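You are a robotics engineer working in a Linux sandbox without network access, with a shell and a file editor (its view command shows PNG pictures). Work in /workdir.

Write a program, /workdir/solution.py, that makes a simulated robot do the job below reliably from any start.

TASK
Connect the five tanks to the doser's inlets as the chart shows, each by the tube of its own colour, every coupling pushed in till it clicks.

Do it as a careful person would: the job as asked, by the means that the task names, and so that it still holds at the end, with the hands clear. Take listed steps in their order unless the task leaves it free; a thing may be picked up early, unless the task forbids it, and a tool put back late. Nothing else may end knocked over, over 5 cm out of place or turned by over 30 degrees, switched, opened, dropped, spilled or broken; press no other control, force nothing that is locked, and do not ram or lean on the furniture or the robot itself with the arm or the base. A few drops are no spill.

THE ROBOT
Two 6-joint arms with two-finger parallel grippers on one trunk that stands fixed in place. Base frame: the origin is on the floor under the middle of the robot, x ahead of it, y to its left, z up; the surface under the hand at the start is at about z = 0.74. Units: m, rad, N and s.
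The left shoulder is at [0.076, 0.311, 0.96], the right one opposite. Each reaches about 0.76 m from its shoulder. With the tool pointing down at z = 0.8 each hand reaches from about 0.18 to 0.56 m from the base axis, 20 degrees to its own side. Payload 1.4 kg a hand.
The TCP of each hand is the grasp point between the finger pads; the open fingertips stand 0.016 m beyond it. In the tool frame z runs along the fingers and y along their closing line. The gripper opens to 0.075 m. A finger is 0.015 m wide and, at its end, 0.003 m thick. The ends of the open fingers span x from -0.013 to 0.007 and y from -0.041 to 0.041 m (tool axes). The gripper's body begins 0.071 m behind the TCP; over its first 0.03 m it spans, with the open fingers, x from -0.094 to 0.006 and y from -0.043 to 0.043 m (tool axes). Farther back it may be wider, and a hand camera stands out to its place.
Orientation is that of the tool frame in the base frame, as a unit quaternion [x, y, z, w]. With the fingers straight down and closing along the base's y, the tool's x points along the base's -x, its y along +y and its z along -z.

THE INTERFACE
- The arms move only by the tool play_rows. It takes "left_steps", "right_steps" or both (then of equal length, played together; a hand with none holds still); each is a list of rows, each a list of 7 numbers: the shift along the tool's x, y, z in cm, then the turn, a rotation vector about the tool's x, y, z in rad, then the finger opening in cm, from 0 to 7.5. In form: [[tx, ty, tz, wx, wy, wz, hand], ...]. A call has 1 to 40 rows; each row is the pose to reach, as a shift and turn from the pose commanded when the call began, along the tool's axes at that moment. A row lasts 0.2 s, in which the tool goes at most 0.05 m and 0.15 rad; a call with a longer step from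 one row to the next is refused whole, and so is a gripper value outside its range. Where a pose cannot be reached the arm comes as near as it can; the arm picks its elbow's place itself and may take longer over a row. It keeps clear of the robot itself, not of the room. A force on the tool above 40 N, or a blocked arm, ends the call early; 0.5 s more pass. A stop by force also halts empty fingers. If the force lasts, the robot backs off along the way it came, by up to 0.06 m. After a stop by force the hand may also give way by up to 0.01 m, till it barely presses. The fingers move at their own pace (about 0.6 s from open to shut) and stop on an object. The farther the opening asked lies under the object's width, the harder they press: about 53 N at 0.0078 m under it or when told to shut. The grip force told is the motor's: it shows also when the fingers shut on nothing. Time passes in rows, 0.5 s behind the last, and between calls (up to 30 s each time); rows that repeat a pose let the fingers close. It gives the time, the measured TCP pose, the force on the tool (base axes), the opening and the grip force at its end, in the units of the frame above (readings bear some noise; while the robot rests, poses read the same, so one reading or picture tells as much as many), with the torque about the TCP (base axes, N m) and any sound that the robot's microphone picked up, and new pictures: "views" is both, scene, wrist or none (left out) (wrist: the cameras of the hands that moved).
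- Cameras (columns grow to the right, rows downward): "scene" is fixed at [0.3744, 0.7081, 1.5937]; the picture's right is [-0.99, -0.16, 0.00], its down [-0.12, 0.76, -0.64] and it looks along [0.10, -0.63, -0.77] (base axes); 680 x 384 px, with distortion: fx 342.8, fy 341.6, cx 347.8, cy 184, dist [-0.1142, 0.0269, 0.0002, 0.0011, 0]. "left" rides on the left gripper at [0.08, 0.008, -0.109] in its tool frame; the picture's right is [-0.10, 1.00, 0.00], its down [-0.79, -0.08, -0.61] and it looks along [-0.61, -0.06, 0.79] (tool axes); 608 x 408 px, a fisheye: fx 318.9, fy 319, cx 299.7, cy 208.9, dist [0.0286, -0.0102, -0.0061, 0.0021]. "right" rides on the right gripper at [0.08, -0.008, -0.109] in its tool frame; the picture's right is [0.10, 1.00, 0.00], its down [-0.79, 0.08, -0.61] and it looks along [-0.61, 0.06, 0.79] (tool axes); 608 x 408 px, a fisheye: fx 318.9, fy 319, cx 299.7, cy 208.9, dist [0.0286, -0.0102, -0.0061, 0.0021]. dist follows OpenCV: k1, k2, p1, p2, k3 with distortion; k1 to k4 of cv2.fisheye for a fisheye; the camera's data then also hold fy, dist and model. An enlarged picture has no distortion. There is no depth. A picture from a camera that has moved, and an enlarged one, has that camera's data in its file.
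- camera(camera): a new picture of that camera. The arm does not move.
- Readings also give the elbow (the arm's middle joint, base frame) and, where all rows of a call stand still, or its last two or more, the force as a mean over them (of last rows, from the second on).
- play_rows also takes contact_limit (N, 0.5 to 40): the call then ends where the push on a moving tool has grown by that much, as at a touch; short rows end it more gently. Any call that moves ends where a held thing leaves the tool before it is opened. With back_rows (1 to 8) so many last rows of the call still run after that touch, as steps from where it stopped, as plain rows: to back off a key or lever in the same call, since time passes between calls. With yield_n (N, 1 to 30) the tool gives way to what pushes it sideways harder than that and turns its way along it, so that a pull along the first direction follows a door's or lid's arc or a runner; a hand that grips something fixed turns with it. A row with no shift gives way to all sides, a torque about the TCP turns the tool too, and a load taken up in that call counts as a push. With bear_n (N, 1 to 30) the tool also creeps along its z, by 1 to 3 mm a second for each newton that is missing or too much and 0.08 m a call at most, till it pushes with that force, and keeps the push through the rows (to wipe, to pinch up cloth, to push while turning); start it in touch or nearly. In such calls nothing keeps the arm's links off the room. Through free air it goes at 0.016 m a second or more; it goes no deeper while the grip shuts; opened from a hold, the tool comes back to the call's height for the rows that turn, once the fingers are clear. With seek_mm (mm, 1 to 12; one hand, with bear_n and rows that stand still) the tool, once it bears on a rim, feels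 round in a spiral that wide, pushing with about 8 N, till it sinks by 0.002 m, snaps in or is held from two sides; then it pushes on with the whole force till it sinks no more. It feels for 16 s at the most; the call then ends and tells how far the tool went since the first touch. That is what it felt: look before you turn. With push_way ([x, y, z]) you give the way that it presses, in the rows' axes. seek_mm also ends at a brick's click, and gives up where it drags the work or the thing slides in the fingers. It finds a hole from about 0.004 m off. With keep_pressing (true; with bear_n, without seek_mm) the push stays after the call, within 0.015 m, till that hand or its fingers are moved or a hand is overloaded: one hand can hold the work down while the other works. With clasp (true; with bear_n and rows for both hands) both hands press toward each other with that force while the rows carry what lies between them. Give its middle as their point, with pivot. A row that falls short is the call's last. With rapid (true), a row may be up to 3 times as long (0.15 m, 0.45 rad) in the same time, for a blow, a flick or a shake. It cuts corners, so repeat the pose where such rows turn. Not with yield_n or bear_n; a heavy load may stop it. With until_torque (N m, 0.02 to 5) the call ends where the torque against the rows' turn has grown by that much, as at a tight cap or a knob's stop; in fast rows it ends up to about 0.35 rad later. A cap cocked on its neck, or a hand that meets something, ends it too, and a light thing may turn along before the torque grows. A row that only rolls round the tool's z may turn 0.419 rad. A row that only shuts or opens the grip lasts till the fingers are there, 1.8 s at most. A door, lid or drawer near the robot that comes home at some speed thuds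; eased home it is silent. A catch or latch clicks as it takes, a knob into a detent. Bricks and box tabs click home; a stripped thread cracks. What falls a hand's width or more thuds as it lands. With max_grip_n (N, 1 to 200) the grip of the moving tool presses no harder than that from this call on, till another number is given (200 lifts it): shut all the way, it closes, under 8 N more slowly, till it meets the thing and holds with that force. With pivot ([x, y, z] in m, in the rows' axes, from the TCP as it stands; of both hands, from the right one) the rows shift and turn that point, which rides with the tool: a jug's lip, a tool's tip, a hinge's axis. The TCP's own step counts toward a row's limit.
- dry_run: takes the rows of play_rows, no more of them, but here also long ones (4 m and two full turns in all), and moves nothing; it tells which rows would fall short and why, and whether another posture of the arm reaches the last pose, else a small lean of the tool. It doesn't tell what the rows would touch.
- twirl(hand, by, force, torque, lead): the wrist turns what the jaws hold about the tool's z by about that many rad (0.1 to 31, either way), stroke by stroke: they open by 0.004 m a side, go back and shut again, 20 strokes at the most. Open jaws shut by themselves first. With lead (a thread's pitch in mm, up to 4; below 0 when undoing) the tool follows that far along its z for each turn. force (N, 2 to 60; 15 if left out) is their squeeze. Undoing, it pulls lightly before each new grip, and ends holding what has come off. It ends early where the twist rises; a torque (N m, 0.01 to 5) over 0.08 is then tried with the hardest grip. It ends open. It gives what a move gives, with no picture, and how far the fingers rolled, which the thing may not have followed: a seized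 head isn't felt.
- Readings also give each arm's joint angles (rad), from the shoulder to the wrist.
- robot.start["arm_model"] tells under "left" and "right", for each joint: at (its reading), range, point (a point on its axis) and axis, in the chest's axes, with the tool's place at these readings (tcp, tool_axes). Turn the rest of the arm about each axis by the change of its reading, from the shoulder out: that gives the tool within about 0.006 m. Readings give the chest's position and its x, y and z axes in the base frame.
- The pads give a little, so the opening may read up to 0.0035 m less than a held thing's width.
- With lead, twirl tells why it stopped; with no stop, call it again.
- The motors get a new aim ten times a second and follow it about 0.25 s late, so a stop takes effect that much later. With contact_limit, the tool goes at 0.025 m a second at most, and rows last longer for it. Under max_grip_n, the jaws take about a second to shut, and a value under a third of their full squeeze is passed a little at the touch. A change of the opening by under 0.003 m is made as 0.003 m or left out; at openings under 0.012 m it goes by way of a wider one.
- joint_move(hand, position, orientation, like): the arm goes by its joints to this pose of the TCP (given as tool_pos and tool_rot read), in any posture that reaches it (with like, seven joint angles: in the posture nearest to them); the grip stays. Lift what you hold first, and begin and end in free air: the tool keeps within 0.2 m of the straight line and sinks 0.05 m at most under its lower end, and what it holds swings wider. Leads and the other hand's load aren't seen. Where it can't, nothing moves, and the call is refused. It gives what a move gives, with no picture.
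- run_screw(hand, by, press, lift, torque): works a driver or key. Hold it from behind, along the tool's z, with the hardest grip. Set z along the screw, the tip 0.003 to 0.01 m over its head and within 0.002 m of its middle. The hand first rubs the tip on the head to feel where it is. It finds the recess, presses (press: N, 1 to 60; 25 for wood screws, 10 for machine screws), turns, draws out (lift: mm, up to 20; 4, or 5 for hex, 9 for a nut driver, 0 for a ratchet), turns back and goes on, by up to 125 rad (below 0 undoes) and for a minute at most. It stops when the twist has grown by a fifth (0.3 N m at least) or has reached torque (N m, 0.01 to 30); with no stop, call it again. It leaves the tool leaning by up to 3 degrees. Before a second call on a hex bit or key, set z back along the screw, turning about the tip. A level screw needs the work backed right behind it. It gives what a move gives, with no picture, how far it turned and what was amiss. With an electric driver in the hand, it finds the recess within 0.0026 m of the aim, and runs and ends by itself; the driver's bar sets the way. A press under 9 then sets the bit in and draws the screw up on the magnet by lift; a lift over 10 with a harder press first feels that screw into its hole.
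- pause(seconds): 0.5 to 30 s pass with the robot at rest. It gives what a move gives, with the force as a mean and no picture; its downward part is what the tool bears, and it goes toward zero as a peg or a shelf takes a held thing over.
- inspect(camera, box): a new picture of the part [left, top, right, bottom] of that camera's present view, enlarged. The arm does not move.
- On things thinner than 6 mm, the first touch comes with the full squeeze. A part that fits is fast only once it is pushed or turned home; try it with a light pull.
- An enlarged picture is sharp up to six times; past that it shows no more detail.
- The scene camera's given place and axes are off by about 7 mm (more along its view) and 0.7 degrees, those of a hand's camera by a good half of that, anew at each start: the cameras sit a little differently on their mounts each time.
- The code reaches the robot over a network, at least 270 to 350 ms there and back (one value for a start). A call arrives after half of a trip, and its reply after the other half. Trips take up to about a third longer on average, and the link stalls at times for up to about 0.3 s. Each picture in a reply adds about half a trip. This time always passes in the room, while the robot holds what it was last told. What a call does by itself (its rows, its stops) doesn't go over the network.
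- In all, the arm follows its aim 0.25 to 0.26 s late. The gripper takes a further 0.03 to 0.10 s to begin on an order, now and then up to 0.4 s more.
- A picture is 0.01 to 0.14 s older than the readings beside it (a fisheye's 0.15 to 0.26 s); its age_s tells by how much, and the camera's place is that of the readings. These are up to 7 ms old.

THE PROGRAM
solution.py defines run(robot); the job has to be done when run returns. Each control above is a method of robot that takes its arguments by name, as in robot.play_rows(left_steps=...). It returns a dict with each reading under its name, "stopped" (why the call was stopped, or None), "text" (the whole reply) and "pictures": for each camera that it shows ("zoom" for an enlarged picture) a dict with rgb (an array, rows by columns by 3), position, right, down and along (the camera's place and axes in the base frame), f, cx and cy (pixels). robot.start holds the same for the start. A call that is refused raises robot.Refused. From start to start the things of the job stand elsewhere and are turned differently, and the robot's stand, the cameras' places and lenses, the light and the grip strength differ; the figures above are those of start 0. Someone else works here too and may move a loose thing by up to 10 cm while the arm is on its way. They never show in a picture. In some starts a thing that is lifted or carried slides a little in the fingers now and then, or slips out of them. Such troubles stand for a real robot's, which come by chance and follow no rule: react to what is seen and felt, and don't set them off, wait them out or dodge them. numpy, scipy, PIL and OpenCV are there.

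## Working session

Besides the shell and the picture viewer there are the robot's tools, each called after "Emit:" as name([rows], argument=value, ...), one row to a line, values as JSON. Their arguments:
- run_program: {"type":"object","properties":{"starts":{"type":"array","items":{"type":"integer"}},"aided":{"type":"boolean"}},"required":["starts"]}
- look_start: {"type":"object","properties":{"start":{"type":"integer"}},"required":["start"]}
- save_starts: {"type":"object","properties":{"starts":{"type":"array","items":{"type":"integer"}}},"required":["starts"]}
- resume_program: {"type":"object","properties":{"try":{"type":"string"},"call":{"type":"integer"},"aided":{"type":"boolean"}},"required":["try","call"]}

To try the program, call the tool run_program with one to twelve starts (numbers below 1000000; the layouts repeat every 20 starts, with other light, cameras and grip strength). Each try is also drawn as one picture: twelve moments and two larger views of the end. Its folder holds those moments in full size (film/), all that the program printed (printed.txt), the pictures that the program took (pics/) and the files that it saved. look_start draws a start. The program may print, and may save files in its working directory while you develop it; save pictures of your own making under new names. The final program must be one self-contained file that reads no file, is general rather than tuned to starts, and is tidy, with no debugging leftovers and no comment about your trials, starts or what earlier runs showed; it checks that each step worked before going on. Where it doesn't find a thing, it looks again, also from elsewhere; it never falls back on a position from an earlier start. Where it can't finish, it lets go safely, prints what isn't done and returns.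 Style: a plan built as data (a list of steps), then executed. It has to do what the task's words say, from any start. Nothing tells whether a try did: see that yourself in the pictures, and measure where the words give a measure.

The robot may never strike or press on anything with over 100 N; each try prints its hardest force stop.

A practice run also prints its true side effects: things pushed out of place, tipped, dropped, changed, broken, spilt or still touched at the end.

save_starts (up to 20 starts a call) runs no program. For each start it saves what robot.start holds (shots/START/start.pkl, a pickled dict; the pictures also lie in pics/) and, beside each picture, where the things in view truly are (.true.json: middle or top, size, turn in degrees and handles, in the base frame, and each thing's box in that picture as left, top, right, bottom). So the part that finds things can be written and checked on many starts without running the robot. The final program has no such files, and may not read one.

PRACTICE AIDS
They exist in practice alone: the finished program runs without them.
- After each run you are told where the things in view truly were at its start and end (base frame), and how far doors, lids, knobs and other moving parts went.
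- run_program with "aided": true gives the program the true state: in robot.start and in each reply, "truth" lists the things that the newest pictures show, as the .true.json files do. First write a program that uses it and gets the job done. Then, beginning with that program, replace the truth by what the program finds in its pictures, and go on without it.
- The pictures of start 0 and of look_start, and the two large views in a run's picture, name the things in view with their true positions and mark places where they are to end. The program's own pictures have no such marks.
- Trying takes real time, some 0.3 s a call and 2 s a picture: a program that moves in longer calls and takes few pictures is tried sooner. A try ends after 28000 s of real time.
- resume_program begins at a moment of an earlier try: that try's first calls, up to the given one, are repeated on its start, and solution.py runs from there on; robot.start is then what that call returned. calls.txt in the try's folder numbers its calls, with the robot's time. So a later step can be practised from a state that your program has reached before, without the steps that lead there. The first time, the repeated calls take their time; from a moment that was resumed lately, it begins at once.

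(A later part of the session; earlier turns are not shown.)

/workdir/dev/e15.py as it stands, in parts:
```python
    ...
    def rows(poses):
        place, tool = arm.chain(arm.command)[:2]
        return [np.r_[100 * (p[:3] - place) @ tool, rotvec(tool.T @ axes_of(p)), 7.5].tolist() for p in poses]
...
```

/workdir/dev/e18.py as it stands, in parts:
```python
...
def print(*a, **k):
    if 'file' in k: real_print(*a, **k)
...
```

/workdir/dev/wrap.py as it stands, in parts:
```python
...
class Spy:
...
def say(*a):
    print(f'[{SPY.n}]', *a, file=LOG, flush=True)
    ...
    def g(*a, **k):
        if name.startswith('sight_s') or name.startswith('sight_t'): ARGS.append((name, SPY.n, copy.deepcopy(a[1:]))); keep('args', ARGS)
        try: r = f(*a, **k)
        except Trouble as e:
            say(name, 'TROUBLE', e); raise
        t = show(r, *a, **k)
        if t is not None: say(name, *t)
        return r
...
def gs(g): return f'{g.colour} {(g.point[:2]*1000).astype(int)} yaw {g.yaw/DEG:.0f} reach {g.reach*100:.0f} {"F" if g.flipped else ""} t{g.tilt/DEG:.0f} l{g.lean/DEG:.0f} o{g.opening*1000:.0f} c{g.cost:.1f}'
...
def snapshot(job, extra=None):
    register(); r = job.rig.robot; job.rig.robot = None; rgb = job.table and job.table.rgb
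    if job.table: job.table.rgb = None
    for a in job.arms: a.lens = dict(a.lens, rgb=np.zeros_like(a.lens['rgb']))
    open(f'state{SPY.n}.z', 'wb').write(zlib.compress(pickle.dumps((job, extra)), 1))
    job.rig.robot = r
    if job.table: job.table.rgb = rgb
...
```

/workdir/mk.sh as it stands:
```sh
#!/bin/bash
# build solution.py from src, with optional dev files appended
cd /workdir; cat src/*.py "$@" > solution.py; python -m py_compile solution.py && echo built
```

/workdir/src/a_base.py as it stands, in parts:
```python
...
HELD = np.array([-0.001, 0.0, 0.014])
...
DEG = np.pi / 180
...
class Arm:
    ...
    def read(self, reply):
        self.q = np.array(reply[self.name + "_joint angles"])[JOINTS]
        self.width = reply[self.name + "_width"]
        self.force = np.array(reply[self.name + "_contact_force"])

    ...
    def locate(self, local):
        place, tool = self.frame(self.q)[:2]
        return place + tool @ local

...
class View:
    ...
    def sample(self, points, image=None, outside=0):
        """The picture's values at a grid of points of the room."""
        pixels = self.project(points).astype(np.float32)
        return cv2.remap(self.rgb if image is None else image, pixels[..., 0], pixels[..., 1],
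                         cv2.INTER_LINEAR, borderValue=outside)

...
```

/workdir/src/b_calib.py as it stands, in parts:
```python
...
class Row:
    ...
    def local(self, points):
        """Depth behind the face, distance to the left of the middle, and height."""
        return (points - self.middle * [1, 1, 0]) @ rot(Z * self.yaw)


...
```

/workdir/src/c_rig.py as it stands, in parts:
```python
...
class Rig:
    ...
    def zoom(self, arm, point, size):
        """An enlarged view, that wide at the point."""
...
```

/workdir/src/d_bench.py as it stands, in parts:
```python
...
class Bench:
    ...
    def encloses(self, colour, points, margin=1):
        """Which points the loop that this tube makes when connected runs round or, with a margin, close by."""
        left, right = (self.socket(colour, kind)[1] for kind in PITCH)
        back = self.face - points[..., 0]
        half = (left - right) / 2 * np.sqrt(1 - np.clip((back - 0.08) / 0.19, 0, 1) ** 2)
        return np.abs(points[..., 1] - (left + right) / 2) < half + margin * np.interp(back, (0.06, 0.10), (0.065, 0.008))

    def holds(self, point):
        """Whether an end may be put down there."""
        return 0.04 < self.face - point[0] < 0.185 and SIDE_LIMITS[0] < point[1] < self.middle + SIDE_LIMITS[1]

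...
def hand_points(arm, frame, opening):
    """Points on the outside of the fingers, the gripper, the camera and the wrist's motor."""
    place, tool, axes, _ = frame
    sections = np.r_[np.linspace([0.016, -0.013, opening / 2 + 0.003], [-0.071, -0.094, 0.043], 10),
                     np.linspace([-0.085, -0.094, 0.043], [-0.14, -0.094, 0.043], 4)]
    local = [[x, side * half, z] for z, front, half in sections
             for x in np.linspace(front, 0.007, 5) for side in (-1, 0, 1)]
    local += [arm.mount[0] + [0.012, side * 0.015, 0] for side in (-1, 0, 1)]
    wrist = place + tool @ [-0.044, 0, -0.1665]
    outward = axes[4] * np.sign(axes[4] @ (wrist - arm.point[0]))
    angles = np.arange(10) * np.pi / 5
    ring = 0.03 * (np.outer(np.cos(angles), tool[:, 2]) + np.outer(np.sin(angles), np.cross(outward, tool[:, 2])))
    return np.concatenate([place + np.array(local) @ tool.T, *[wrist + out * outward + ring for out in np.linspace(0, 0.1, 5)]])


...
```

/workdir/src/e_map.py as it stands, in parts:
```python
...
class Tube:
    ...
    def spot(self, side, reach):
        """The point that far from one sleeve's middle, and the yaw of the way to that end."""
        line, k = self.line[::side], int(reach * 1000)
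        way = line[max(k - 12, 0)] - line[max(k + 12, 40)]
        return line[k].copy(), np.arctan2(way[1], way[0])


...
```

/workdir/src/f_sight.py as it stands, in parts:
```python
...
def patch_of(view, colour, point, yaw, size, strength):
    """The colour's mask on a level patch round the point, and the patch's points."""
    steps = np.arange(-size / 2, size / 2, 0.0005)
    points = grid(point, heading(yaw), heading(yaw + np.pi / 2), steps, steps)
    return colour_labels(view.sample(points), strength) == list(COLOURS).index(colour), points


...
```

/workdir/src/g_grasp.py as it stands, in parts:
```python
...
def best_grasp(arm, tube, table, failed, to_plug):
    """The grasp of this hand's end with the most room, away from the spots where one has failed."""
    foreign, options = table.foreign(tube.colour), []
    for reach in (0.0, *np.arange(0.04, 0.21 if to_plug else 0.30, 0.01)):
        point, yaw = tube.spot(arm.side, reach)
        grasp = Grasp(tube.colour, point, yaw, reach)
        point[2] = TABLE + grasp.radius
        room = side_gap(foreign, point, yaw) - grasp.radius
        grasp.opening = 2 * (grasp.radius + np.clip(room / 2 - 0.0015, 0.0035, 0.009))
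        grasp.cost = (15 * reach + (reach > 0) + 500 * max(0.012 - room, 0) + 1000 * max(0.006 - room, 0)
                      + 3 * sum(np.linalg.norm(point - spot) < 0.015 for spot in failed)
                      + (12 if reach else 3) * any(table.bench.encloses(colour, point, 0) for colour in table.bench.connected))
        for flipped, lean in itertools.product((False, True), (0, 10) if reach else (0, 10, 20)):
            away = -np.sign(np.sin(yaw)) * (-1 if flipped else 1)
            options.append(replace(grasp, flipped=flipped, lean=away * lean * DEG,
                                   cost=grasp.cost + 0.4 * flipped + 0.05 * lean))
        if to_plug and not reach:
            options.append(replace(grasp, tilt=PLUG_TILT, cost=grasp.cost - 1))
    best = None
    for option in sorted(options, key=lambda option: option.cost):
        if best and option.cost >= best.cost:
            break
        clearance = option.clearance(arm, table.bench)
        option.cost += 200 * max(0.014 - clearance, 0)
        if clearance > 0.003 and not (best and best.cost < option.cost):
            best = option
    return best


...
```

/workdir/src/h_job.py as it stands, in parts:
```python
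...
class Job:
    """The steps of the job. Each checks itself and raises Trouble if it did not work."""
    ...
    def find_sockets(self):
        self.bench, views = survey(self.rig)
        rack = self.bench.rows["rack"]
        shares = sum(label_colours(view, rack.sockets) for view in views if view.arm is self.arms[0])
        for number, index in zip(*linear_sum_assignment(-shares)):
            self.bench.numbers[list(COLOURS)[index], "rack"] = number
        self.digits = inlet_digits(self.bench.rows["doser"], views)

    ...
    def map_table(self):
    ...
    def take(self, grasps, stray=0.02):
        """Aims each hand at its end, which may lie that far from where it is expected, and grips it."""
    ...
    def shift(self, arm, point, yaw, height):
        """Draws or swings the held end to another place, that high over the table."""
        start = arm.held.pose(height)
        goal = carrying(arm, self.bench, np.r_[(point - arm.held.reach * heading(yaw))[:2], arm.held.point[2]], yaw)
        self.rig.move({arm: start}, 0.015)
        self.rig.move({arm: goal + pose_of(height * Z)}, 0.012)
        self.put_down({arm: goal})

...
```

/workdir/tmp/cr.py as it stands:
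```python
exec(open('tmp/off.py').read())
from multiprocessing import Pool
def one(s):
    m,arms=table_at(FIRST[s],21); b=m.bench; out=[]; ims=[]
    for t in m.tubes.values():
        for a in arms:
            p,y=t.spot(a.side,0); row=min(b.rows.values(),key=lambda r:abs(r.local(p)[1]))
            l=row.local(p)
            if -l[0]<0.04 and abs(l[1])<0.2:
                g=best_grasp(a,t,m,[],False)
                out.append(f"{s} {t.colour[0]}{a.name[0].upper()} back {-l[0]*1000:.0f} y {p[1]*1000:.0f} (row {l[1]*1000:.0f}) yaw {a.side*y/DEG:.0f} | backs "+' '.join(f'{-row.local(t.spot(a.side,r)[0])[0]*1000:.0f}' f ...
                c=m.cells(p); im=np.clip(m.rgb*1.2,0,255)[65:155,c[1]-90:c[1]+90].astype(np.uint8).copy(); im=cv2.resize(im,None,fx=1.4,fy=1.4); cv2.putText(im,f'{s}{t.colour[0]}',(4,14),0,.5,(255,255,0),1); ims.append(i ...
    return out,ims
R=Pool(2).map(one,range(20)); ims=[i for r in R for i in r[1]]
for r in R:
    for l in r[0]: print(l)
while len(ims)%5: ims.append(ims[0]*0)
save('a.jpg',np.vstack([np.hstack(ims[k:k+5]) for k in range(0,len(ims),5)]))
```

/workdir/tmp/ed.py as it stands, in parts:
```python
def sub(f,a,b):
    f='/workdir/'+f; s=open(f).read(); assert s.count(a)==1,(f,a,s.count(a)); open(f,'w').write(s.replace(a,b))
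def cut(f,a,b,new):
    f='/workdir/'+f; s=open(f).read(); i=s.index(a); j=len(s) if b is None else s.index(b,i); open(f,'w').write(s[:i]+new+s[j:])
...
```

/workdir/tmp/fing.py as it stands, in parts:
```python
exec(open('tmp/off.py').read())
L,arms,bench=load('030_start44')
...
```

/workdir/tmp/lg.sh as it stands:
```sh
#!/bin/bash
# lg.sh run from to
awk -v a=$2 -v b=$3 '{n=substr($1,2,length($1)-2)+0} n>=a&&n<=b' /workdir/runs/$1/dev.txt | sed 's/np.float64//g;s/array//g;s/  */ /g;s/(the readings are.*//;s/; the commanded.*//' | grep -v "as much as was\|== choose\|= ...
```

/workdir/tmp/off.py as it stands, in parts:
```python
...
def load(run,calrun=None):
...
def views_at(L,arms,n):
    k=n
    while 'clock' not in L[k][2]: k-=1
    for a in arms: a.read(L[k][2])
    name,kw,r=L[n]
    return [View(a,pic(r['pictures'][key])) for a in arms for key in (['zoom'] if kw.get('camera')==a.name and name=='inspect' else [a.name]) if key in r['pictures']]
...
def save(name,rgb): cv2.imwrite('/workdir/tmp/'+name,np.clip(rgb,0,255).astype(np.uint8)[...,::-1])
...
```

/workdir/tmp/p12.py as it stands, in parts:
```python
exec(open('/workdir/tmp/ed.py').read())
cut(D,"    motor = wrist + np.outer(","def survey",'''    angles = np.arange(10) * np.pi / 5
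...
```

View /workdir/tmp/a.jpg

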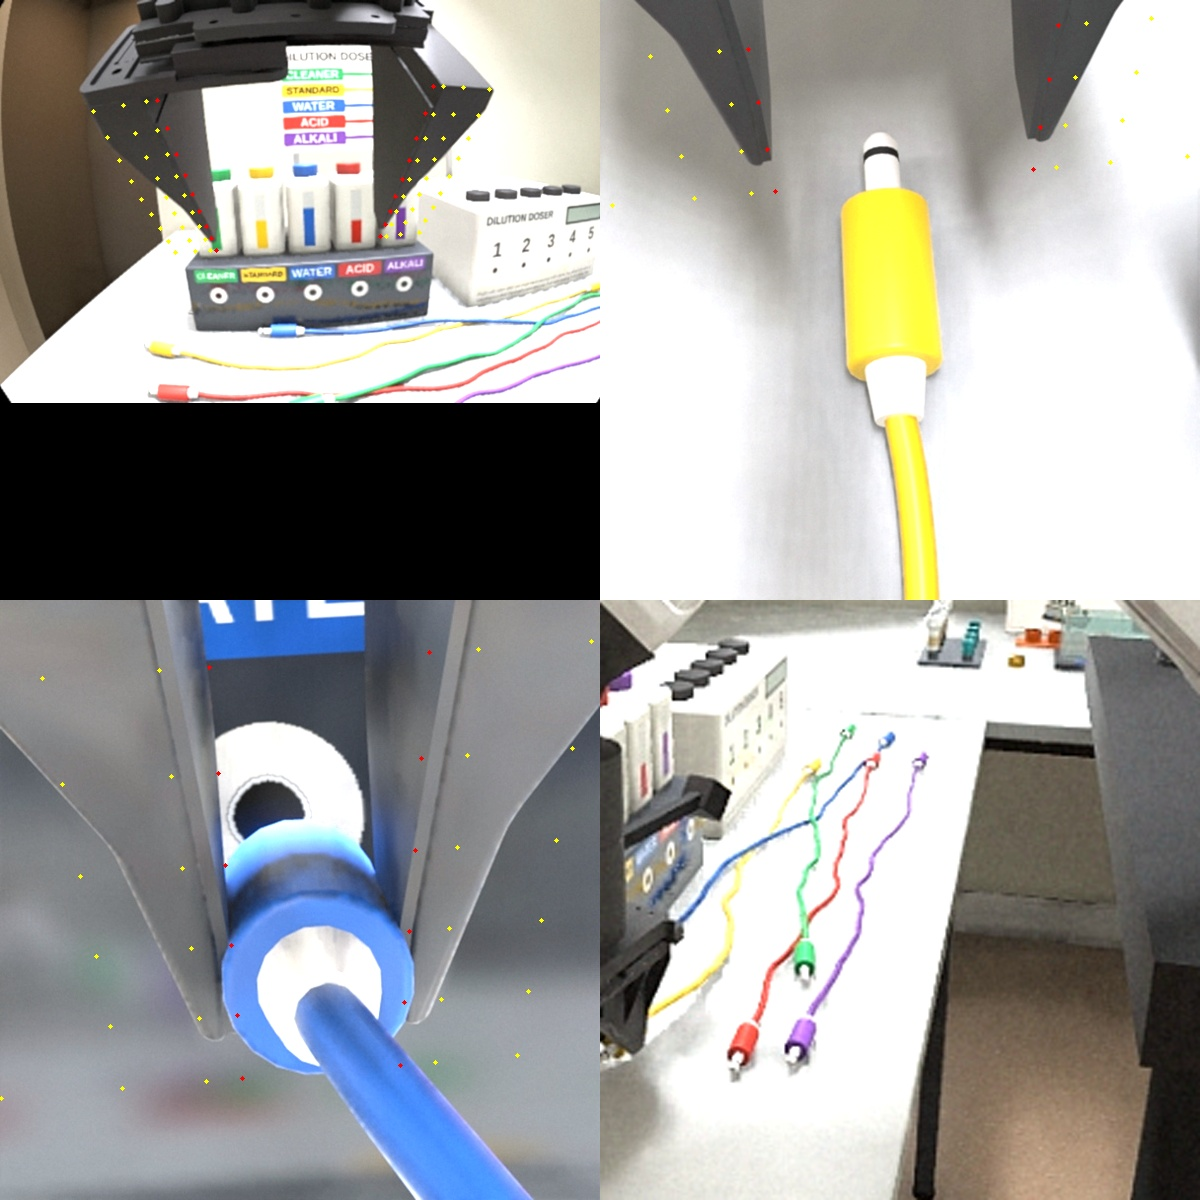

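```bash
cd /workdir && cat tmp/ed.py && cp -r src tmp/src_030 && python - <<'E'
exec(open('/workdir/tmp/ed.py').read())
sub('src/d_bench.py','''    """Points on the outside of the fingers, the gripper, the camera and the wrist's motor."""''','''    """Points on the outside of the fingers, the gripper, the camera and the wrist's motor. The fingers count as
    thinner toward their tips than they are, since a fingertip may slide down a panel."""''')
sub('src/d_bench.py','[0.016, -0.013, opening / 2 + 0.003]','[0.016, -0.013, opening / 2 - 0.004]')
sub('src/d_bench.py','''    def holds(self, point):''','''    def foot(self, point):
        """How far a point lies before the foot of a panel; 1 if it lies beside both."""
        return min((-row.local(point)[0] for row in self.rows.values() if abs(row.local(point)[1]) < 0.165), default=1.0)

    def holds(self, point):''')
sub('src/g_grasp.py','np.arange(0.04, 0.21 if to_plug else 0.30, 0.01)','np.arange(0.035, 0.13 if to_plug else 0.25, 0.01)')
sub('src/g_grasp.py','''        grasp.opening = 2 * (grasp.radius + np.clip(room / 2 - 0.0015, 0.0035, 0.009))
''','''        play = min(room, table.bench.foot(point) - grasp.radius) / 2 - 0.0015
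        grasp.opening = 2 * (grasp.radius + np.clip(play, 0.0035, 0.009))
''')
sub('src/g_grasp.py','(0, 10) if reach else (0, 10, 20)','(0, 10) if reach > 0.05 else (0, 10, 18, 25)')
E
sed -i "s/else ' | none'))/else ' | none')+(f\" o{g.opening*1000:.0f} {'F'*g.flipped} cl{g.clearance(a,b)*1000:.0f}\" if g else ''))/" tmp/cr.py; python tmp/cr.py
```

```text
def sub(f,a,b):
    f='/workdir/'+f; s=open(f).read(); assert s.count(a)==1,(f,a,s.count(a)); open(f,'w').write(s.replace(a,b))
def cut(f,a,b,new):
    f='/workdir/'+f; s=open(f).read(); i=s.index(a); j=len(s) if b is None else s.index(b,i); open(f,'w').write(s[:i]+new+s[j:])
A,B,C,D,M,F,G,H=['src/'+n+'.py' for n in 'a_base b_calib c_rig d_bench e_map f_sight g_grasp h_job'.split()]
0 yL back 38 y 300 (row 84) yaw 89 | backs 40 42 47 49 | r0 l-18 c0.9 o33  cl16
0 gL back 24 y 195 (row -21) yaw 86 | backs 26 28 25 29 | r0 l-25 c1.2 o25  cl15
1 rL back 27 y 528 (row 163) yaw 77 | backs 33 39 38 48 | r0 l-18 c0.9 o32  cl19
1 gL back 9 y 377 (row 12) yaw 93 | backs 7 7 8 8 | r4 l-25 c4.4 o12  cl6
1 pR back 24 y 32 (row -2) yaw 73 | backs 33 43 55 73 | r0 l-25 c1.6 o26 F cl14
2 rL back 23 y 423 (row 101) yaw 87 | backs 26 26 23 31 | r0 l-25 c1.3 o28  cl14
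2 rR back 31 y -161 (row -152) yaw 89 | backs 32 33 34 29 | r0 l18 c0.9 o33  cl19
3 rR back 37 y -126 (row -11) yaw 96 | backs 32 31 29 18 | r5 l-18 c14.5 o12 F cl13
3 yL back 28 y 331 (row 114) yaw 96 | backs 22 23 22 22 | r0 l-18 c10.1 o22  cl14
3 yR back 24 y -250 (row -135) yaw 91 | backs 23 25 24 28 | r0 l25 c1.2 o28  cl15
4 bL back 11 y 303 (row 34) yaw 82 | backs 15 19 23 22 | r4 l25 c3.4 o16 F cl13
5 yR back 40 y -143 (row -123) yaw 89 | backs 40 44 46 54 | r0 l18 c0.9 o33  cl25
6 rR back -4 y -269 (row -195) yaw 81 | backs 1 7 17 26 | r0 l10 c0.5 o33  cl25
6 yL back 29 y 434 (row 176) yaw 89 | backs 29 32 35 34 | r0 l-0 c0.0 o33  cl27
6 yR back 37 y -146 (row -72) yaw 92 | backs 38 37 36 36 | r13 l-10 c4.9 o16 F cl8
6 gL back 11 y 252 (row -6) yaw 76 | backs 19 25 32 44 | r14 l10 c3.9 o20 F cl14
7 yL back 11 y 329 (row 111) yaw 87 | backs 12 16 20 24 | r4 l25 c11.4 o12 F cl10
7 yR back 26 y -254 (row -140) yaw 90 | backs 26 27 29 35 | r0 l25 c1.2 o30  cl16
7 gL back 31 y 256 (row 38) yaw 73 | backs 40 47 53 63 | r5 l-25 c3.7 o13  cl23
8 yL back 19 y 135 (row -29) yaw 78 | backs 25 34 47 58 | r0 l25 c2.4 o24 F cl10
9 rR back 13 y -31 (row -19) yaw 80 | backs 18 24 31 34 | r4 l-25 c3.2 o15 F cl15
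10 yL back 33 y 317 (row 4) yaw 90 | backs 33 35 39 42 | r0 l-25 c1.2 o33  cl22
14 yL back 36 y 347 (row 134) yaw 94 | backs 34 34 35 34 | r4 l-18 c2.4 o20  cl18
14 yR back 21 y -234 (row -117) yaw 88 | backs 22 26 27 36 | r0 l25 c1.5 o26  cl13
14 gL back 20 y 200 (row -13) yaw 74 | backs 30 36 43 56 | r11 l10 c3.5 o15 F cl18
16 yL back 22 y 337 (row 14) yaw 96 | backs 18 19 21 23 | r0 l-25 c1.5 o26  cl13
17 yR back 33 y -257 (row -191) yaw 87 | backs 35 38 40 50 | r0 l0 c0.0 o33  cl31
18 rR back 16 y -139 (row -126) yaw 72 | backs 26 34 43 56 | r9 l-10 c3.9 o23 F cl10
18 yL back 35 y 387 (row 70) yaw 94 | backs 35 35 38 40 | r0 l-18 c0.9 o33  cl18
18 yR back 28 y -194 (row -181) yaw 89 | backs 29 31 35 41 | r0 l0 c0.0 o33  cl23
19 rR back 20 y -97 (row -79) yaw 87 | backs 22 24 27 23 | r0 l-25 c2.0 o25 F cl12
19 yL back 35 y 359 (row 45) yaw 82 | backs 40 45 52 54 | r0 l-25 c1.2 o25  cl21
```

```bash
cd /workdir && python - <<'E'
exec(open('/workdir/tmp/ed.py').read())
cut(G,'        play = min(room','        if to_plug and not reach','''        play = np.clip(min(room, table.bench.foot(point) - grasp.radius) / 2 - 0.0015, 0.0035, 0.009)
        grasp.opening = 2 * (grasp.radius + play)
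        grasp.cost = (15 * reach + (reach > 0) + 500 * max(0.012 - room, 0) + 1000 * max(0.006 - room, 0)
                      + 3 * sum(np.linalg.norm(point - spot) < 0.015 for spot in failed)
                      + (12 if reach else 3) * any(table.bench.encloses(colour, point, 0) for colour in table.bench.connected))
        # Leaning fingers stay higher the wider they are open; next to its sleeve a tube is raised enough for that.
        for flipped, lean in itertools.product((False, True), (0, 10, 18, 25)[:3 if not reach else 4 if reach < 0.05 else 2]):
            away = -np.sign(np.sin(yaw)) * (-1 if flipped else 1)
            options.append(replace(grasp, flipped=flipped, lean=away * lean * DEG,
                                   opening=2 * (grasp.radius + min(play, 0.011 - 0.00027 * lean)),
                                   cost=grasp.cost + 0.4 * flipped + 0.05 * lean))
''')
E
python tmp/cr.py | awk '{ if ($4<32) print }'; ls dev; cat dev/e17.py | head -60
```

```text
0 gL back 24 y 195 (row -21) yaw 86 | backs 26 28 25 29 | r0 l18 c2.2 o25 F cl10
1 rL back 27 y 528 (row 163) yaw 77 | backs 33 39 38 48 | r0 l-18 c0.9 o27  cl19
1 gL back 9 y 377 (row 12) yaw 93 | backs 7 7 8 8 | r4 l-25 c4.4 o12  cl6
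1 pR back 24 y 32 (row -2) yaw 73 | backs 33 43 55 73 | r0 l-18 c2.6 o26 F cl8
2 rL back 23 y 423 (row 101) yaw 87 | backs 26 26 23 31 | r0 l-18 c2.1 o27  cl8
2 rR back 31 y -161 (row -152) yaw 89 | backs 32 33 34 29 | r0 l18 c0.9 o27  cl18
3 yL back 28 y 331 (row 114) yaw 96 | backs 22 23 22 22 | r0 l-18 c10.1 o22  cl14
3 yR back 24 y -250 (row -135) yaw 91 | backs 23 25 24 28 | r0 l18 c1.9 o27  cl9
4 bL back 11 y 303 (row 34) yaw 82 | backs 15 19 23 22 | r4 l25 c3.3 o13 F cl13
6 rR back -4 y -269 (row -195) yaw 81 | backs 1 7 17 26 | r0 l10 c0.5 o32  cl25
6 yL back 29 y 434 (row 176) yaw 89 | backs 29 32 35 34 | r0 l-0 c0.0 o33  cl27
6 gL back 11 y 252 (row -6) yaw 76 | backs 19 25 32 44 | r14 l10 c3.9 o20 F cl14
7 yL back 11 y 329 (row 111) yaw 87 | backs 12 16 20 24 | r4 l25 c11.4 o12 F cl10
7 yR back 26 y -254 (row -140) yaw 90 | backs 26 27 29 35 | r0 l18 c1.4 o27  cl11
7 gL back 31 y 256 (row 38) yaw 73 | backs 40 47 53 63 | r5 l-25 c3.7 o13  cl23
8 yL back 19 y 135 (row -29) yaw 78 | backs 25 34 47 58 | r4 l18 c3.0 o17 F cl13
9 rR back 13 y -31 (row -19) yaw 80 | backs 18 24 31 34 | r4 l-25 c3.2 o13 F cl16
14 yR back 21 y -234 (row -117) yaw 88 | backs 22 26 27 36 | r0 l18 c2.5 o26  cl6
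14 gL back 20 y 200 (row -13) yaw 74 | backs 30 36 43 56 | r11 l10 c3.5 o15 F cl18
16 yL back 22 y 337 (row 14) yaw 96 | backs 18 19 21 23 | r0 l-18 c2.2 o26  cl8
18 rR back 16 y -139 (row -126) yaw 72 | backs 26 34 43 56 | r9 l-10 c3.9 o22 F cl10
18 yR back 28 y -194 (row -181) yaw 89 | backs 29 31 35 41 | r0 l0 c0.0 o33  cl23
19 rR back 20 y -97 (row -79) yaw 87 | backs 22 24 27 23 | r0 l-18 c3.0 o25 F cl5
e1.py
e10.py
e11.py
e12.py
e13.py
e14.py
e15.py
e16.py
e17.py
e18.py
e19.py
e2.py
e3.py
e4.py
e5.py
e6.py
e7.py
e8.py
e9.py
geo.py
lib.py
lib2.py
mont.py
off.py
sil.py
wrap.py
def run(robot):
    global SPY
    SPY = Spy(robot); job = Job(SPY); bad=0; story=[]
    plan=[("find_sockets",),("read_chart",),("map_table",),("choose",)]
    while plan:
        name,*args=plan.pop(0)
        try:
            say("==",name)
            plan[:0]=getattr(job,name)(*args) or []
            if name=='map_table': snapshot(job)
            elif name!='choose' and job.table: shot(name)
            if name=='shift': story.append('s'+job.shifted[-1][1][0])
            if name=='plug': story.append('P')
            if name=='lift': story.append(job.holding[0].held.colour[0])
        except Trouble as e:
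            say('END',e); story.append(f'[{SPY.n} {name}: {str(e)[:60]}]'); shot('end'); bad+=1
            if job.holding or bad>3 or not job.table: break
            plan=[("map_table",),("choose",)]
    print(len(job.bench.connected),*story)
```

```bash
cd /workdir && cat > dev/e20.py <<'E'
def run(robot):
    global SPY
    SPY = Spy(robot); job = Job(SPY); story=[]
    job.find_sockets(); job.map_table(); snapshot(job); b=job.bench
    todo=sorted((b.foot(t.spot(a.side,0)[0]),k,t.colour) for t in job.table.tubes.values() for k,a in enumerate(job.arms))
    for back,k,colour in [t for t in todo if t[0]<0.025][:2]:
        arm=job.arms[k]; t=job.table.tubes[colour]; g=best_grasp(arm,t,job.table,[],False)
        say(gs(g)); story.append(f'{colour[0]}{arm.name[0]} b{back*1000:.0f} r{g.reach*1000:.0f} l{g.lean/DEG:.0f}')
        try:
            n=SPY.n; job.take({arm:g}); story.append(f'w{arm.width*1000:.1f}')
            job.rig.zoom(arm,arm.locate(HELD),0.08)
            job.shift(arm,np.r_[b.face-0.06,t.spot(arm.side,0)[0][1:]],arm.side*95*DEG,0.03)
        except Trouble as e: story.append(str(e)); say('END',e)
        job.map_table(); snapshot(job)
        story.append(f'->{b.foot(job.table.tubes[colour].spot(arm.side,0)[0])*1000:.0f};')
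    print(*story)
E
sed -i 's/^STEPS = .*/STEPS = "find_sockets read_chart map_table choose take shift lay lift regrasp present plug check_couplings push_home park".split()/' dev/wrap.py; ./mk.sh dev/wrap.py dev/e20.py
```

```text
built
```

Emit:
run_program(starts=[1,4,7,9,19,8], aided=true)

```text
start 1: the program ran to its end; ended at 155 s after 90 calls; force stops 0; side effects: none; picture: runs/031_start1/film.png
truly, at the start (base frame, m): green tube middle [0.412, 0.091, 0.75]; green coupling middle [0.446, 0.379, 0.747], turned -174.0 degrees; green coupling middle [0.337, -0.192, 0.747], turned 162.0 degrees; yellow tube middle [0.387, 0.153, 0.744]; yellow coupling middle [0.38, 0.441, 0.752], turned -11.0 degrees; yellow coupling middle [0.406, -0.138, 0.747], turned 0.0 degrees; blue tube middle [0.275, 0.147, 0.743]; blue coupling middle [0.276, 0.441, 0.747], turned 0.0 degrees; blue coupling middle [0.274, -0.146, 0.747], turned 0.0 degrees; red tube middle [0.409, 0.236, 0.744]; red coupling middle [0.431, 0.528, 0.748], turned -10.0 degrees; red coupling middle [0.418, -0.057, 0.747], turned 5.0 degrees; purple tube middle [0.388, 0.318, 0.744]; purple coupling middle [0.373, 0.61, 0.748], turned 1.0 degrees; purple coupling middle [0.436, 0.032, 0.748], turned 20.0 degrees; filter column middle [0.338, -0.629, 0.782], turned -180.0 degrees
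truly, at the end (base frame, m): green tube middle [0.383, 0.093, 0.748]; green coupling middle [0.379, 0.382, 0.748], turned 18.0 degrees; green coupling middle [0.322, -0.192, 0.748], turned -17.0 degrees; yellow tube middle [0.385, 0.153, 0.744]; yellow coupling middle [0.365, 0.444, 0.748], turned 0.0 degrees; yellow coupling middle [0.408, -0.139, 0.748], turned 3.0 degrees; blue tube middle [0.275, 0.147, 0.743]; blue coupling middle [0.276, 0.441, 0.747], turned 0.0 degrees; blue coupling middle [0.274, -0.146, 0.747], turned 0.0 degrees; red tube middle [0.41, 0.236, 0.743]; red coupling middle [0.429, 0.528, 0.748], turned -9.0 degrees; red coupling middle [0.416, -0.057, 0.748], turned 3.0 degrees; purple tube middle [0.385, 0.319, 0.744]; purple coupling middle [0.373, 0.611, 0.748], turned 3.0 degrees; purple coupling middle [0.4, 0.027, 0.748], turned 3.0 degrees
gl b9 r35 l-25 w3.3 ->73; pr b23 r0 l-18 w13.5 ->55;

start 4: the program ran to its end; ended at 93 s after 54 calls; force stops 0; side effects: none; picture: runs/031_start4/film.png
truly, at the start (base frame, m): green tube middle [0.428, -0.006, 0.745]; green coupling middle [0.379, 0.283, 0.748], turned 13.0 degrees; green coupling middle [0.45, -0.298, 0.747], turned 0.0 degrees; yellow tube middle [0.459, 0.142, 0.743]; yellow coupling middle [0.46, 0.431, 0.747], turned -12.0 degrees; yellow coupling middle [0.465, -0.15, 0.747], turned -4.0 degrees; blue tube middle [0.45, 0.014, 0.744]; blue coupling middle [0.496, 0.302, 0.747], turned -3.0 degrees; blue coupling middle [0.397, -0.273, 0.747], turned -9.0 degrees; red tube middle [0.395, 0.105, 0.743]; red coupling middle [0.394, 0.398, 0.747], turned 3.0 degrees; red coupling middle [0.402, -0.188, 0.747], turned 1.0 degrees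; purple tube middle [0.355, 0.09, 0.743]; purple coupling middle [0.361, 0.383, 0.747], turned -1.0 degrees; purple coupling middle [0.35, -0.203, 0.747], turned -1.0 degrees; filter column middle [0.388, -0.729, 0.782], turned -180.0 degrees
truly, at the end (base frame, m): green tube middle [0.428, -0.006, 0.745]; green coupling middle [0.379, 0.283, 0.748], turned 13.0 degrees; green coupling middle [0.45, -0.298, 0.747], turned 0.0 degrees; yellow tube middle [0.459, 0.142, 0.743]; yellow coupling middle [0.46, 0.432, 0.748], turned -10.0 degrees; yellow coupling middle [0.465, -0.15, 0.748], turned -4.0 degrees; blue tube middle [0.433, 0.014, 0.744]; blue coupling middle [0.448, 0.306, 0.748], turned -7.0 degrees; blue coupling middle [0.397, -0.276, 0.748], turned -9.0 degrees; red tube middle [0.395, 0.105, 0.743]; red coupling middle [0.394, 0.398, 0.747], turned 3.0 degrees; red coupling middle [0.402, -0.188, 0.748], turned 1.0 degrees; purple tube middle [0.355, 0.09, 0.743]; purple coupling middle [0.361, 0.383, 0.747], turned -1.0 degrees; purple coupling middle [0.35, -0.203, 0.747], turned -1.0 degrees
bl b11 r45 l25 w3.6 ->58;

start 7: the program ran to its end; ended at 62 s after 35 calls; force stops 0; side effects: none; picture: runs/031_start7/film.png
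truly, at the start (base frame, m): green tube middle [0.375, -0.032, 0.744]; green coupling middle [0.425, 0.256, 0.747], turned -13.0 degrees; green coupling middle [0.339, -0.323, 0.747], turned -8.0 degrees; yellow tube middle [0.436, 0.035, 0.743]; yellow coupling middle [0.446, 0.328, 0.747], turned -2.0 degrees; yellow coupling middle [0.429, -0.257, 0.747], turned -1.0 degrees; blue tube middle [0.266, 0.025, 0.743]; blue coupling middle [0.259, 0.318, 0.747], turned 1.0 degrees; blue coupling middle [0.272, -0.268, 0.747], turned 1.0 degrees; red tube middle [0.4, 0.169, 0.744]; red coupling middle [0.46, 0.456, 0.747], turned -11.0 degrees; red coupling middle [0.337, -0.117, 0.747], turned -17.0 degrees; purple tube middle [0.322, 0.07, 0.743]; purple coupling middle [0.34, 0.363, 0.747], turned -3.0 degrees; purple coupling middle [0.306, -0.222, 0.747], turned -3.0 degrees
truly, at the end (base frame, m): green tube middle [0.375, -0.032, 0.744]; green coupling middle [0.425, 0.256, 0.747], turned -13.0 degrees; green coupling middle [0.339, -0.323, 0.747], turned -8.0 degrees; yellow tube middle [0.436, 0.035, 0.743]; yellow coupling middle [0.446, 0.328, 0.747], turned -2.0 degrees; yellow coupling middle [0.429, -0.257, 0.747], turned -1.0 degrees; blue tube middle [0.266, 0.025, 0.743]; blue coupling middle [0.259, 0.318, 0.747], turned 1.0 degrees; blue coupling middle [0.272, -0.268, 0.747], turned 1.0 degrees; red tube middle [0.4, 0.169, 0.744]; red coupling middle [0.46, 0.456, 0.747], turned -11.0 degrees; red coupling middle [0.337, -0.117, 0.747], turned -17.0 degrees; purple tube middle [0.322, 0.07, 0.743]; purple coupling middle [0.34, 0.363, 0.747], turned -3.0 degrees; purple coupling middle [0.306, -0.222, 0.747], turned -3.0 degrees
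yl b11 r35 l25 the yellow tube is not where it was ->10;

start 9: the program ran to its end; ended at 95 s after 54 calls; force stops 0; side effects: none; picture: runs/031_start9/film.png
truly, at the start (base frame, m): green tube middle [0.392, 0.04, 0.746]; green coupling middle [0.29, 0.314, 0.747], turned 23.0 degrees; green coupling middle [0.457, -0.244, 0.747], turned 6.0 degrees; yellow tube middle [0.38, 0.054, 0.744]; yellow coupling middle [0.415, 0.343, 0.747], turned 4.0 degrees; yellow coupling middle [0.342, -0.235, 0.747], turned -4.0 degrees; blue tube middle [0.265, 0.11, 0.743]; blue coupling middle [0.259, 0.403, 0.747], turned 1.0 degrees; blue coupling middle [0.271, -0.183, 0.747], turned 1.0 degrees; red tube middle [0.397, 0.252, 0.743]; red coupling middle [0.373, 0.541, 0.747], turned -2.0 degrees; red coupling middle [0.443, -0.037, 0.747], turned 8.0 degrees; purple tube middle [0.344, 0.167, 0.744]; purple coupling middle [0.336, 0.459, 0.747], turned 2.0 degrees; purple coupling middle [0.41, -0.109, 0.748], turned 34.0 degrees; filter column middle [0.338, -0.679, 0.782], turned -180.0 degrees
truly, at the end (base frame, m): green tube middle [0.392, 0.039, 0.745]; green coupling middle [0.293, 0.315, 0.748], turned 22.0 degrees; green coupling middle [0.46, -0.244, 0.748], turned 10.0 degrees; yellow tube middle [0.378, 0.054, 0.744]; yellow coupling middle [0.414, 0.344, 0.748], turned 0.0 degrees; yellow coupling middle [0.342, -0.235, 0.748], turned -3.0 degrees; blue tube middle [0.265, 0.11, 0.743]; blue coupling middle [0.259, 0.403, 0.747], turned 1.0 degrees; blue coupling middle [0.271, -0.183, 0.747], turned 1.0 degrees; red tube middle [0.391, 0.25, 0.744]; red coupling middle [0.371, 0.541, 0.748], turned 2.0 degrees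; red coupling middle [0.395, -0.041, 0.748], turned -10.0 degrees; purple tube middle [0.345, 0.167, 0.744]; purple coupling middle [0.336, 0.459, 0.748], turned 2.0 degrees; purple coupling middle [0.41, -0.109, 0.748], turned 33.0 degrees
rr b15 r35 l-25 w3.4 ->61;

start 19: the program ran to its end; ended at 87 s after 53 calls; force stops 0; side effects: none; picture: runs/031_start19/film.png
truly, at the start (base frame, m): green tube middle [0.397, 0.088, 0.743]; green coupling middle [0.393, 0.381, 0.747], turned 1.0 degrees; green coupling middle [0.401, -0.205, 0.747], turned 1.0 degrees; yellow tube middle [0.462, 0.073, 0.744]; yellow coupling middle [0.47, 0.363, 0.748], turned -7.0 degrees; yellow coupling middle [0.462, -0.219, 0.747], turned 2.0 degrees; blue tube middle [0.323, 0.133, 0.743]; blue coupling middle [0.323, 0.426, 0.747], turned 0.0 degrees; blue coupling middle [0.323, -0.16, 0.747], turned 0.0 degrees; red tube middle [0.468, 0.195, 0.743]; red coupling middle [0.455, 0.487, 0.747], turned -5.0 degrees; red coupling middle [0.485, -0.096, 0.747], turned 1.0 degrees; purple tube middle [0.364, 0.18, 0.743]; purple coupling middle [0.363, 0.473, 0.747], turned 0.0 degrees; purple coupling middle [0.366, -0.113, 0.747], turned 0.0 degrees; filter column middle [0.388, -0.679, 0.782], turned -180.0 degrees
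truly, at the end (base frame, m): green tube middle [0.397, 0.088, 0.743]; green coupling middle [0.393, 0.381, 0.747], turned 1.0 degrees; green coupling middle [0.401, -0.205, 0.747], turned 1.0 degrees; yellow tube middle [0.461, 0.071, 0.744]; yellow coupling middle [0.47, 0.363, 0.748], turned -3.0 degrees; yellow coupling middle [0.461, -0.222, 0.748], turned 0.0 degrees; blue tube middle [0.323, 0.133, 0.743]; blue coupling middle [0.323, 0.426, 0.747], turned 0.0 degrees; blue coupling middle [0.323, -0.16, 0.747], turned 0.0 degrees; red tube middle [0.459, 0.185, 0.744]; red coupling middle [0.453, 0.478, 0.748], turned 0.0 degrees; red coupling middle [0.443, -0.106, 0.748], turned -6.0 degrees; purple tube middle [0.364, 0.18, 0.743]; purple coupling middle [0.363, 0.473, 0.747], turned 0.0 degrees; purple coupling middle [0.366, -0.113, 0.747], turned 0.0 degrees
rr b22 r0 l-18 w13.4 ->63;

start 8: the program ran to its end; ended at 93 s after 53 calls; force stops 0; side effects: none; picture: runs/031_start8/film.png
truly, at the start (base frame, m): green tube middle [0.345, -0.043, 0.744]; green coupling middle [0.339, 0.25, 0.747], turned 1.0 degrees; green coupling middle [0.361, -0.336, 0.748], turned 7.0 degrees; yellow tube middle [0.376, -0.146, 0.743]; yellow coupling middle [0.439, 0.14, 0.747], turned -12.0 degrees; yellow coupling middle [0.314, -0.433, 0.747], turned -12.0 degrees; blue tube middle [0.291, -0.054, 0.743]; blue coupling middle [0.274, 0.238, 0.747], turned 3.0 degrees; blue coupling middle [0.309, -0.347, 0.747], turned 3.0 degrees; red tube middle [0.368, 0.035, 0.744]; red coupling middle [0.372, 0.328, 0.747], turned -1.0 degrees; red coupling middle [0.367, -0.258, 0.748], turned 1.0 degrees; purple tube middle [0.319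, 0.097, 0.744]; purple coupling middle [0.304, 0.388, 0.748], turned 0.0 degrees; purple coupling middle [0.401, -0.176, 0.748], turned 34.0 degrees
truly, at the end (base frame, m): green tube middle [0.346, -0.043, 0.744]; green coupling middle [0.339, 0.25, 0.748], turned 1.0 degrees; green coupling middle [0.362, -0.336, 0.748], turned 5.0 degrees; yellow tube middle [0.376, -0.143, 0.743]; yellow coupling middle [0.393, 0.145, 0.748], turned 10.0 degrees; yellow coupling middle [0.314, -0.428, 0.748], turned -13.0 degrees; blue tube middle [0.291, -0.054, 0.743]; blue coupling middle [0.274, 0.238, 0.747], turned 3.0 degrees; blue coupling middle [0.309, -0.347, 0.747], turned 3.0 degrees; red tube middle [0.368, 0.035, 0.744]; red coupling middle [0.372, 0.328, 0.748], turned -1.0 degrees; red coupling middle [0.367, -0.258, 0.748], turned 1.0 degrees; purple tube middle [0.319, 0.097, 0.744]; purple coupling middle [0.305, 0.388, 0.748], turned 0.0 degrees; purple coupling middle [0.401, -0.176, 0.748], turned 34.0 degrees
yl b18 r45 l18 w3.5 ->63;
```

```bash
cd /workdir && bash tmp/lg.sh 031_start7 15 40 160; python - <<'E'
exec(open('tmp/off.py').read())
L,arms,bench=load('031_start7'); A=pickle.load(open('runs/031_start7/args.pkl','rb'))
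ims=[]
for name,n,a in A:
    v=views_at(L,arms,n)[0]; c,p,y,s=a; mask,pts=patch_of(v,c,p,y,s,0.55)
    ims+=[cv2.resize(v.rgb*1.2,(400,400)),cv2.resize(v.sample(pts)*1.2,(400,400)),cv2.resize(np.dstack([mask*255.]*3).astype(np.float32),(400,400))]
save('a.jpg',np.vstack([np.hstack(ims[k:k+3]) for k in range(0,len(ims),3)]))
E
```

```text
[15] [([457.2, 218.3, 789.9, 0.4]), ([ 459. , -113.7, 789.9, 0.2])]
[15] [ -0.3 0.9 0.8 -0.8 0.1 2. 2.6 2. 5.3 -0.2 -0.2 -11.6 -0.7 7.9 -0.5 0.4 0. ]
[15] [-0.4 1.4 -0.2 -2.1 -1.8 -0.1 -2.5 -2. 5.5 0.1 -0.2 -0.5 2.2 -2.6 0.4 0.2 -0.4]
[23] yellow [443 295] yaw 86 reach 4 F t0 l25 o12 c8.1
[26] sight_tube TROUBLE the yellow tube is not where it was
[26] END the yellow tube is not where it was
```

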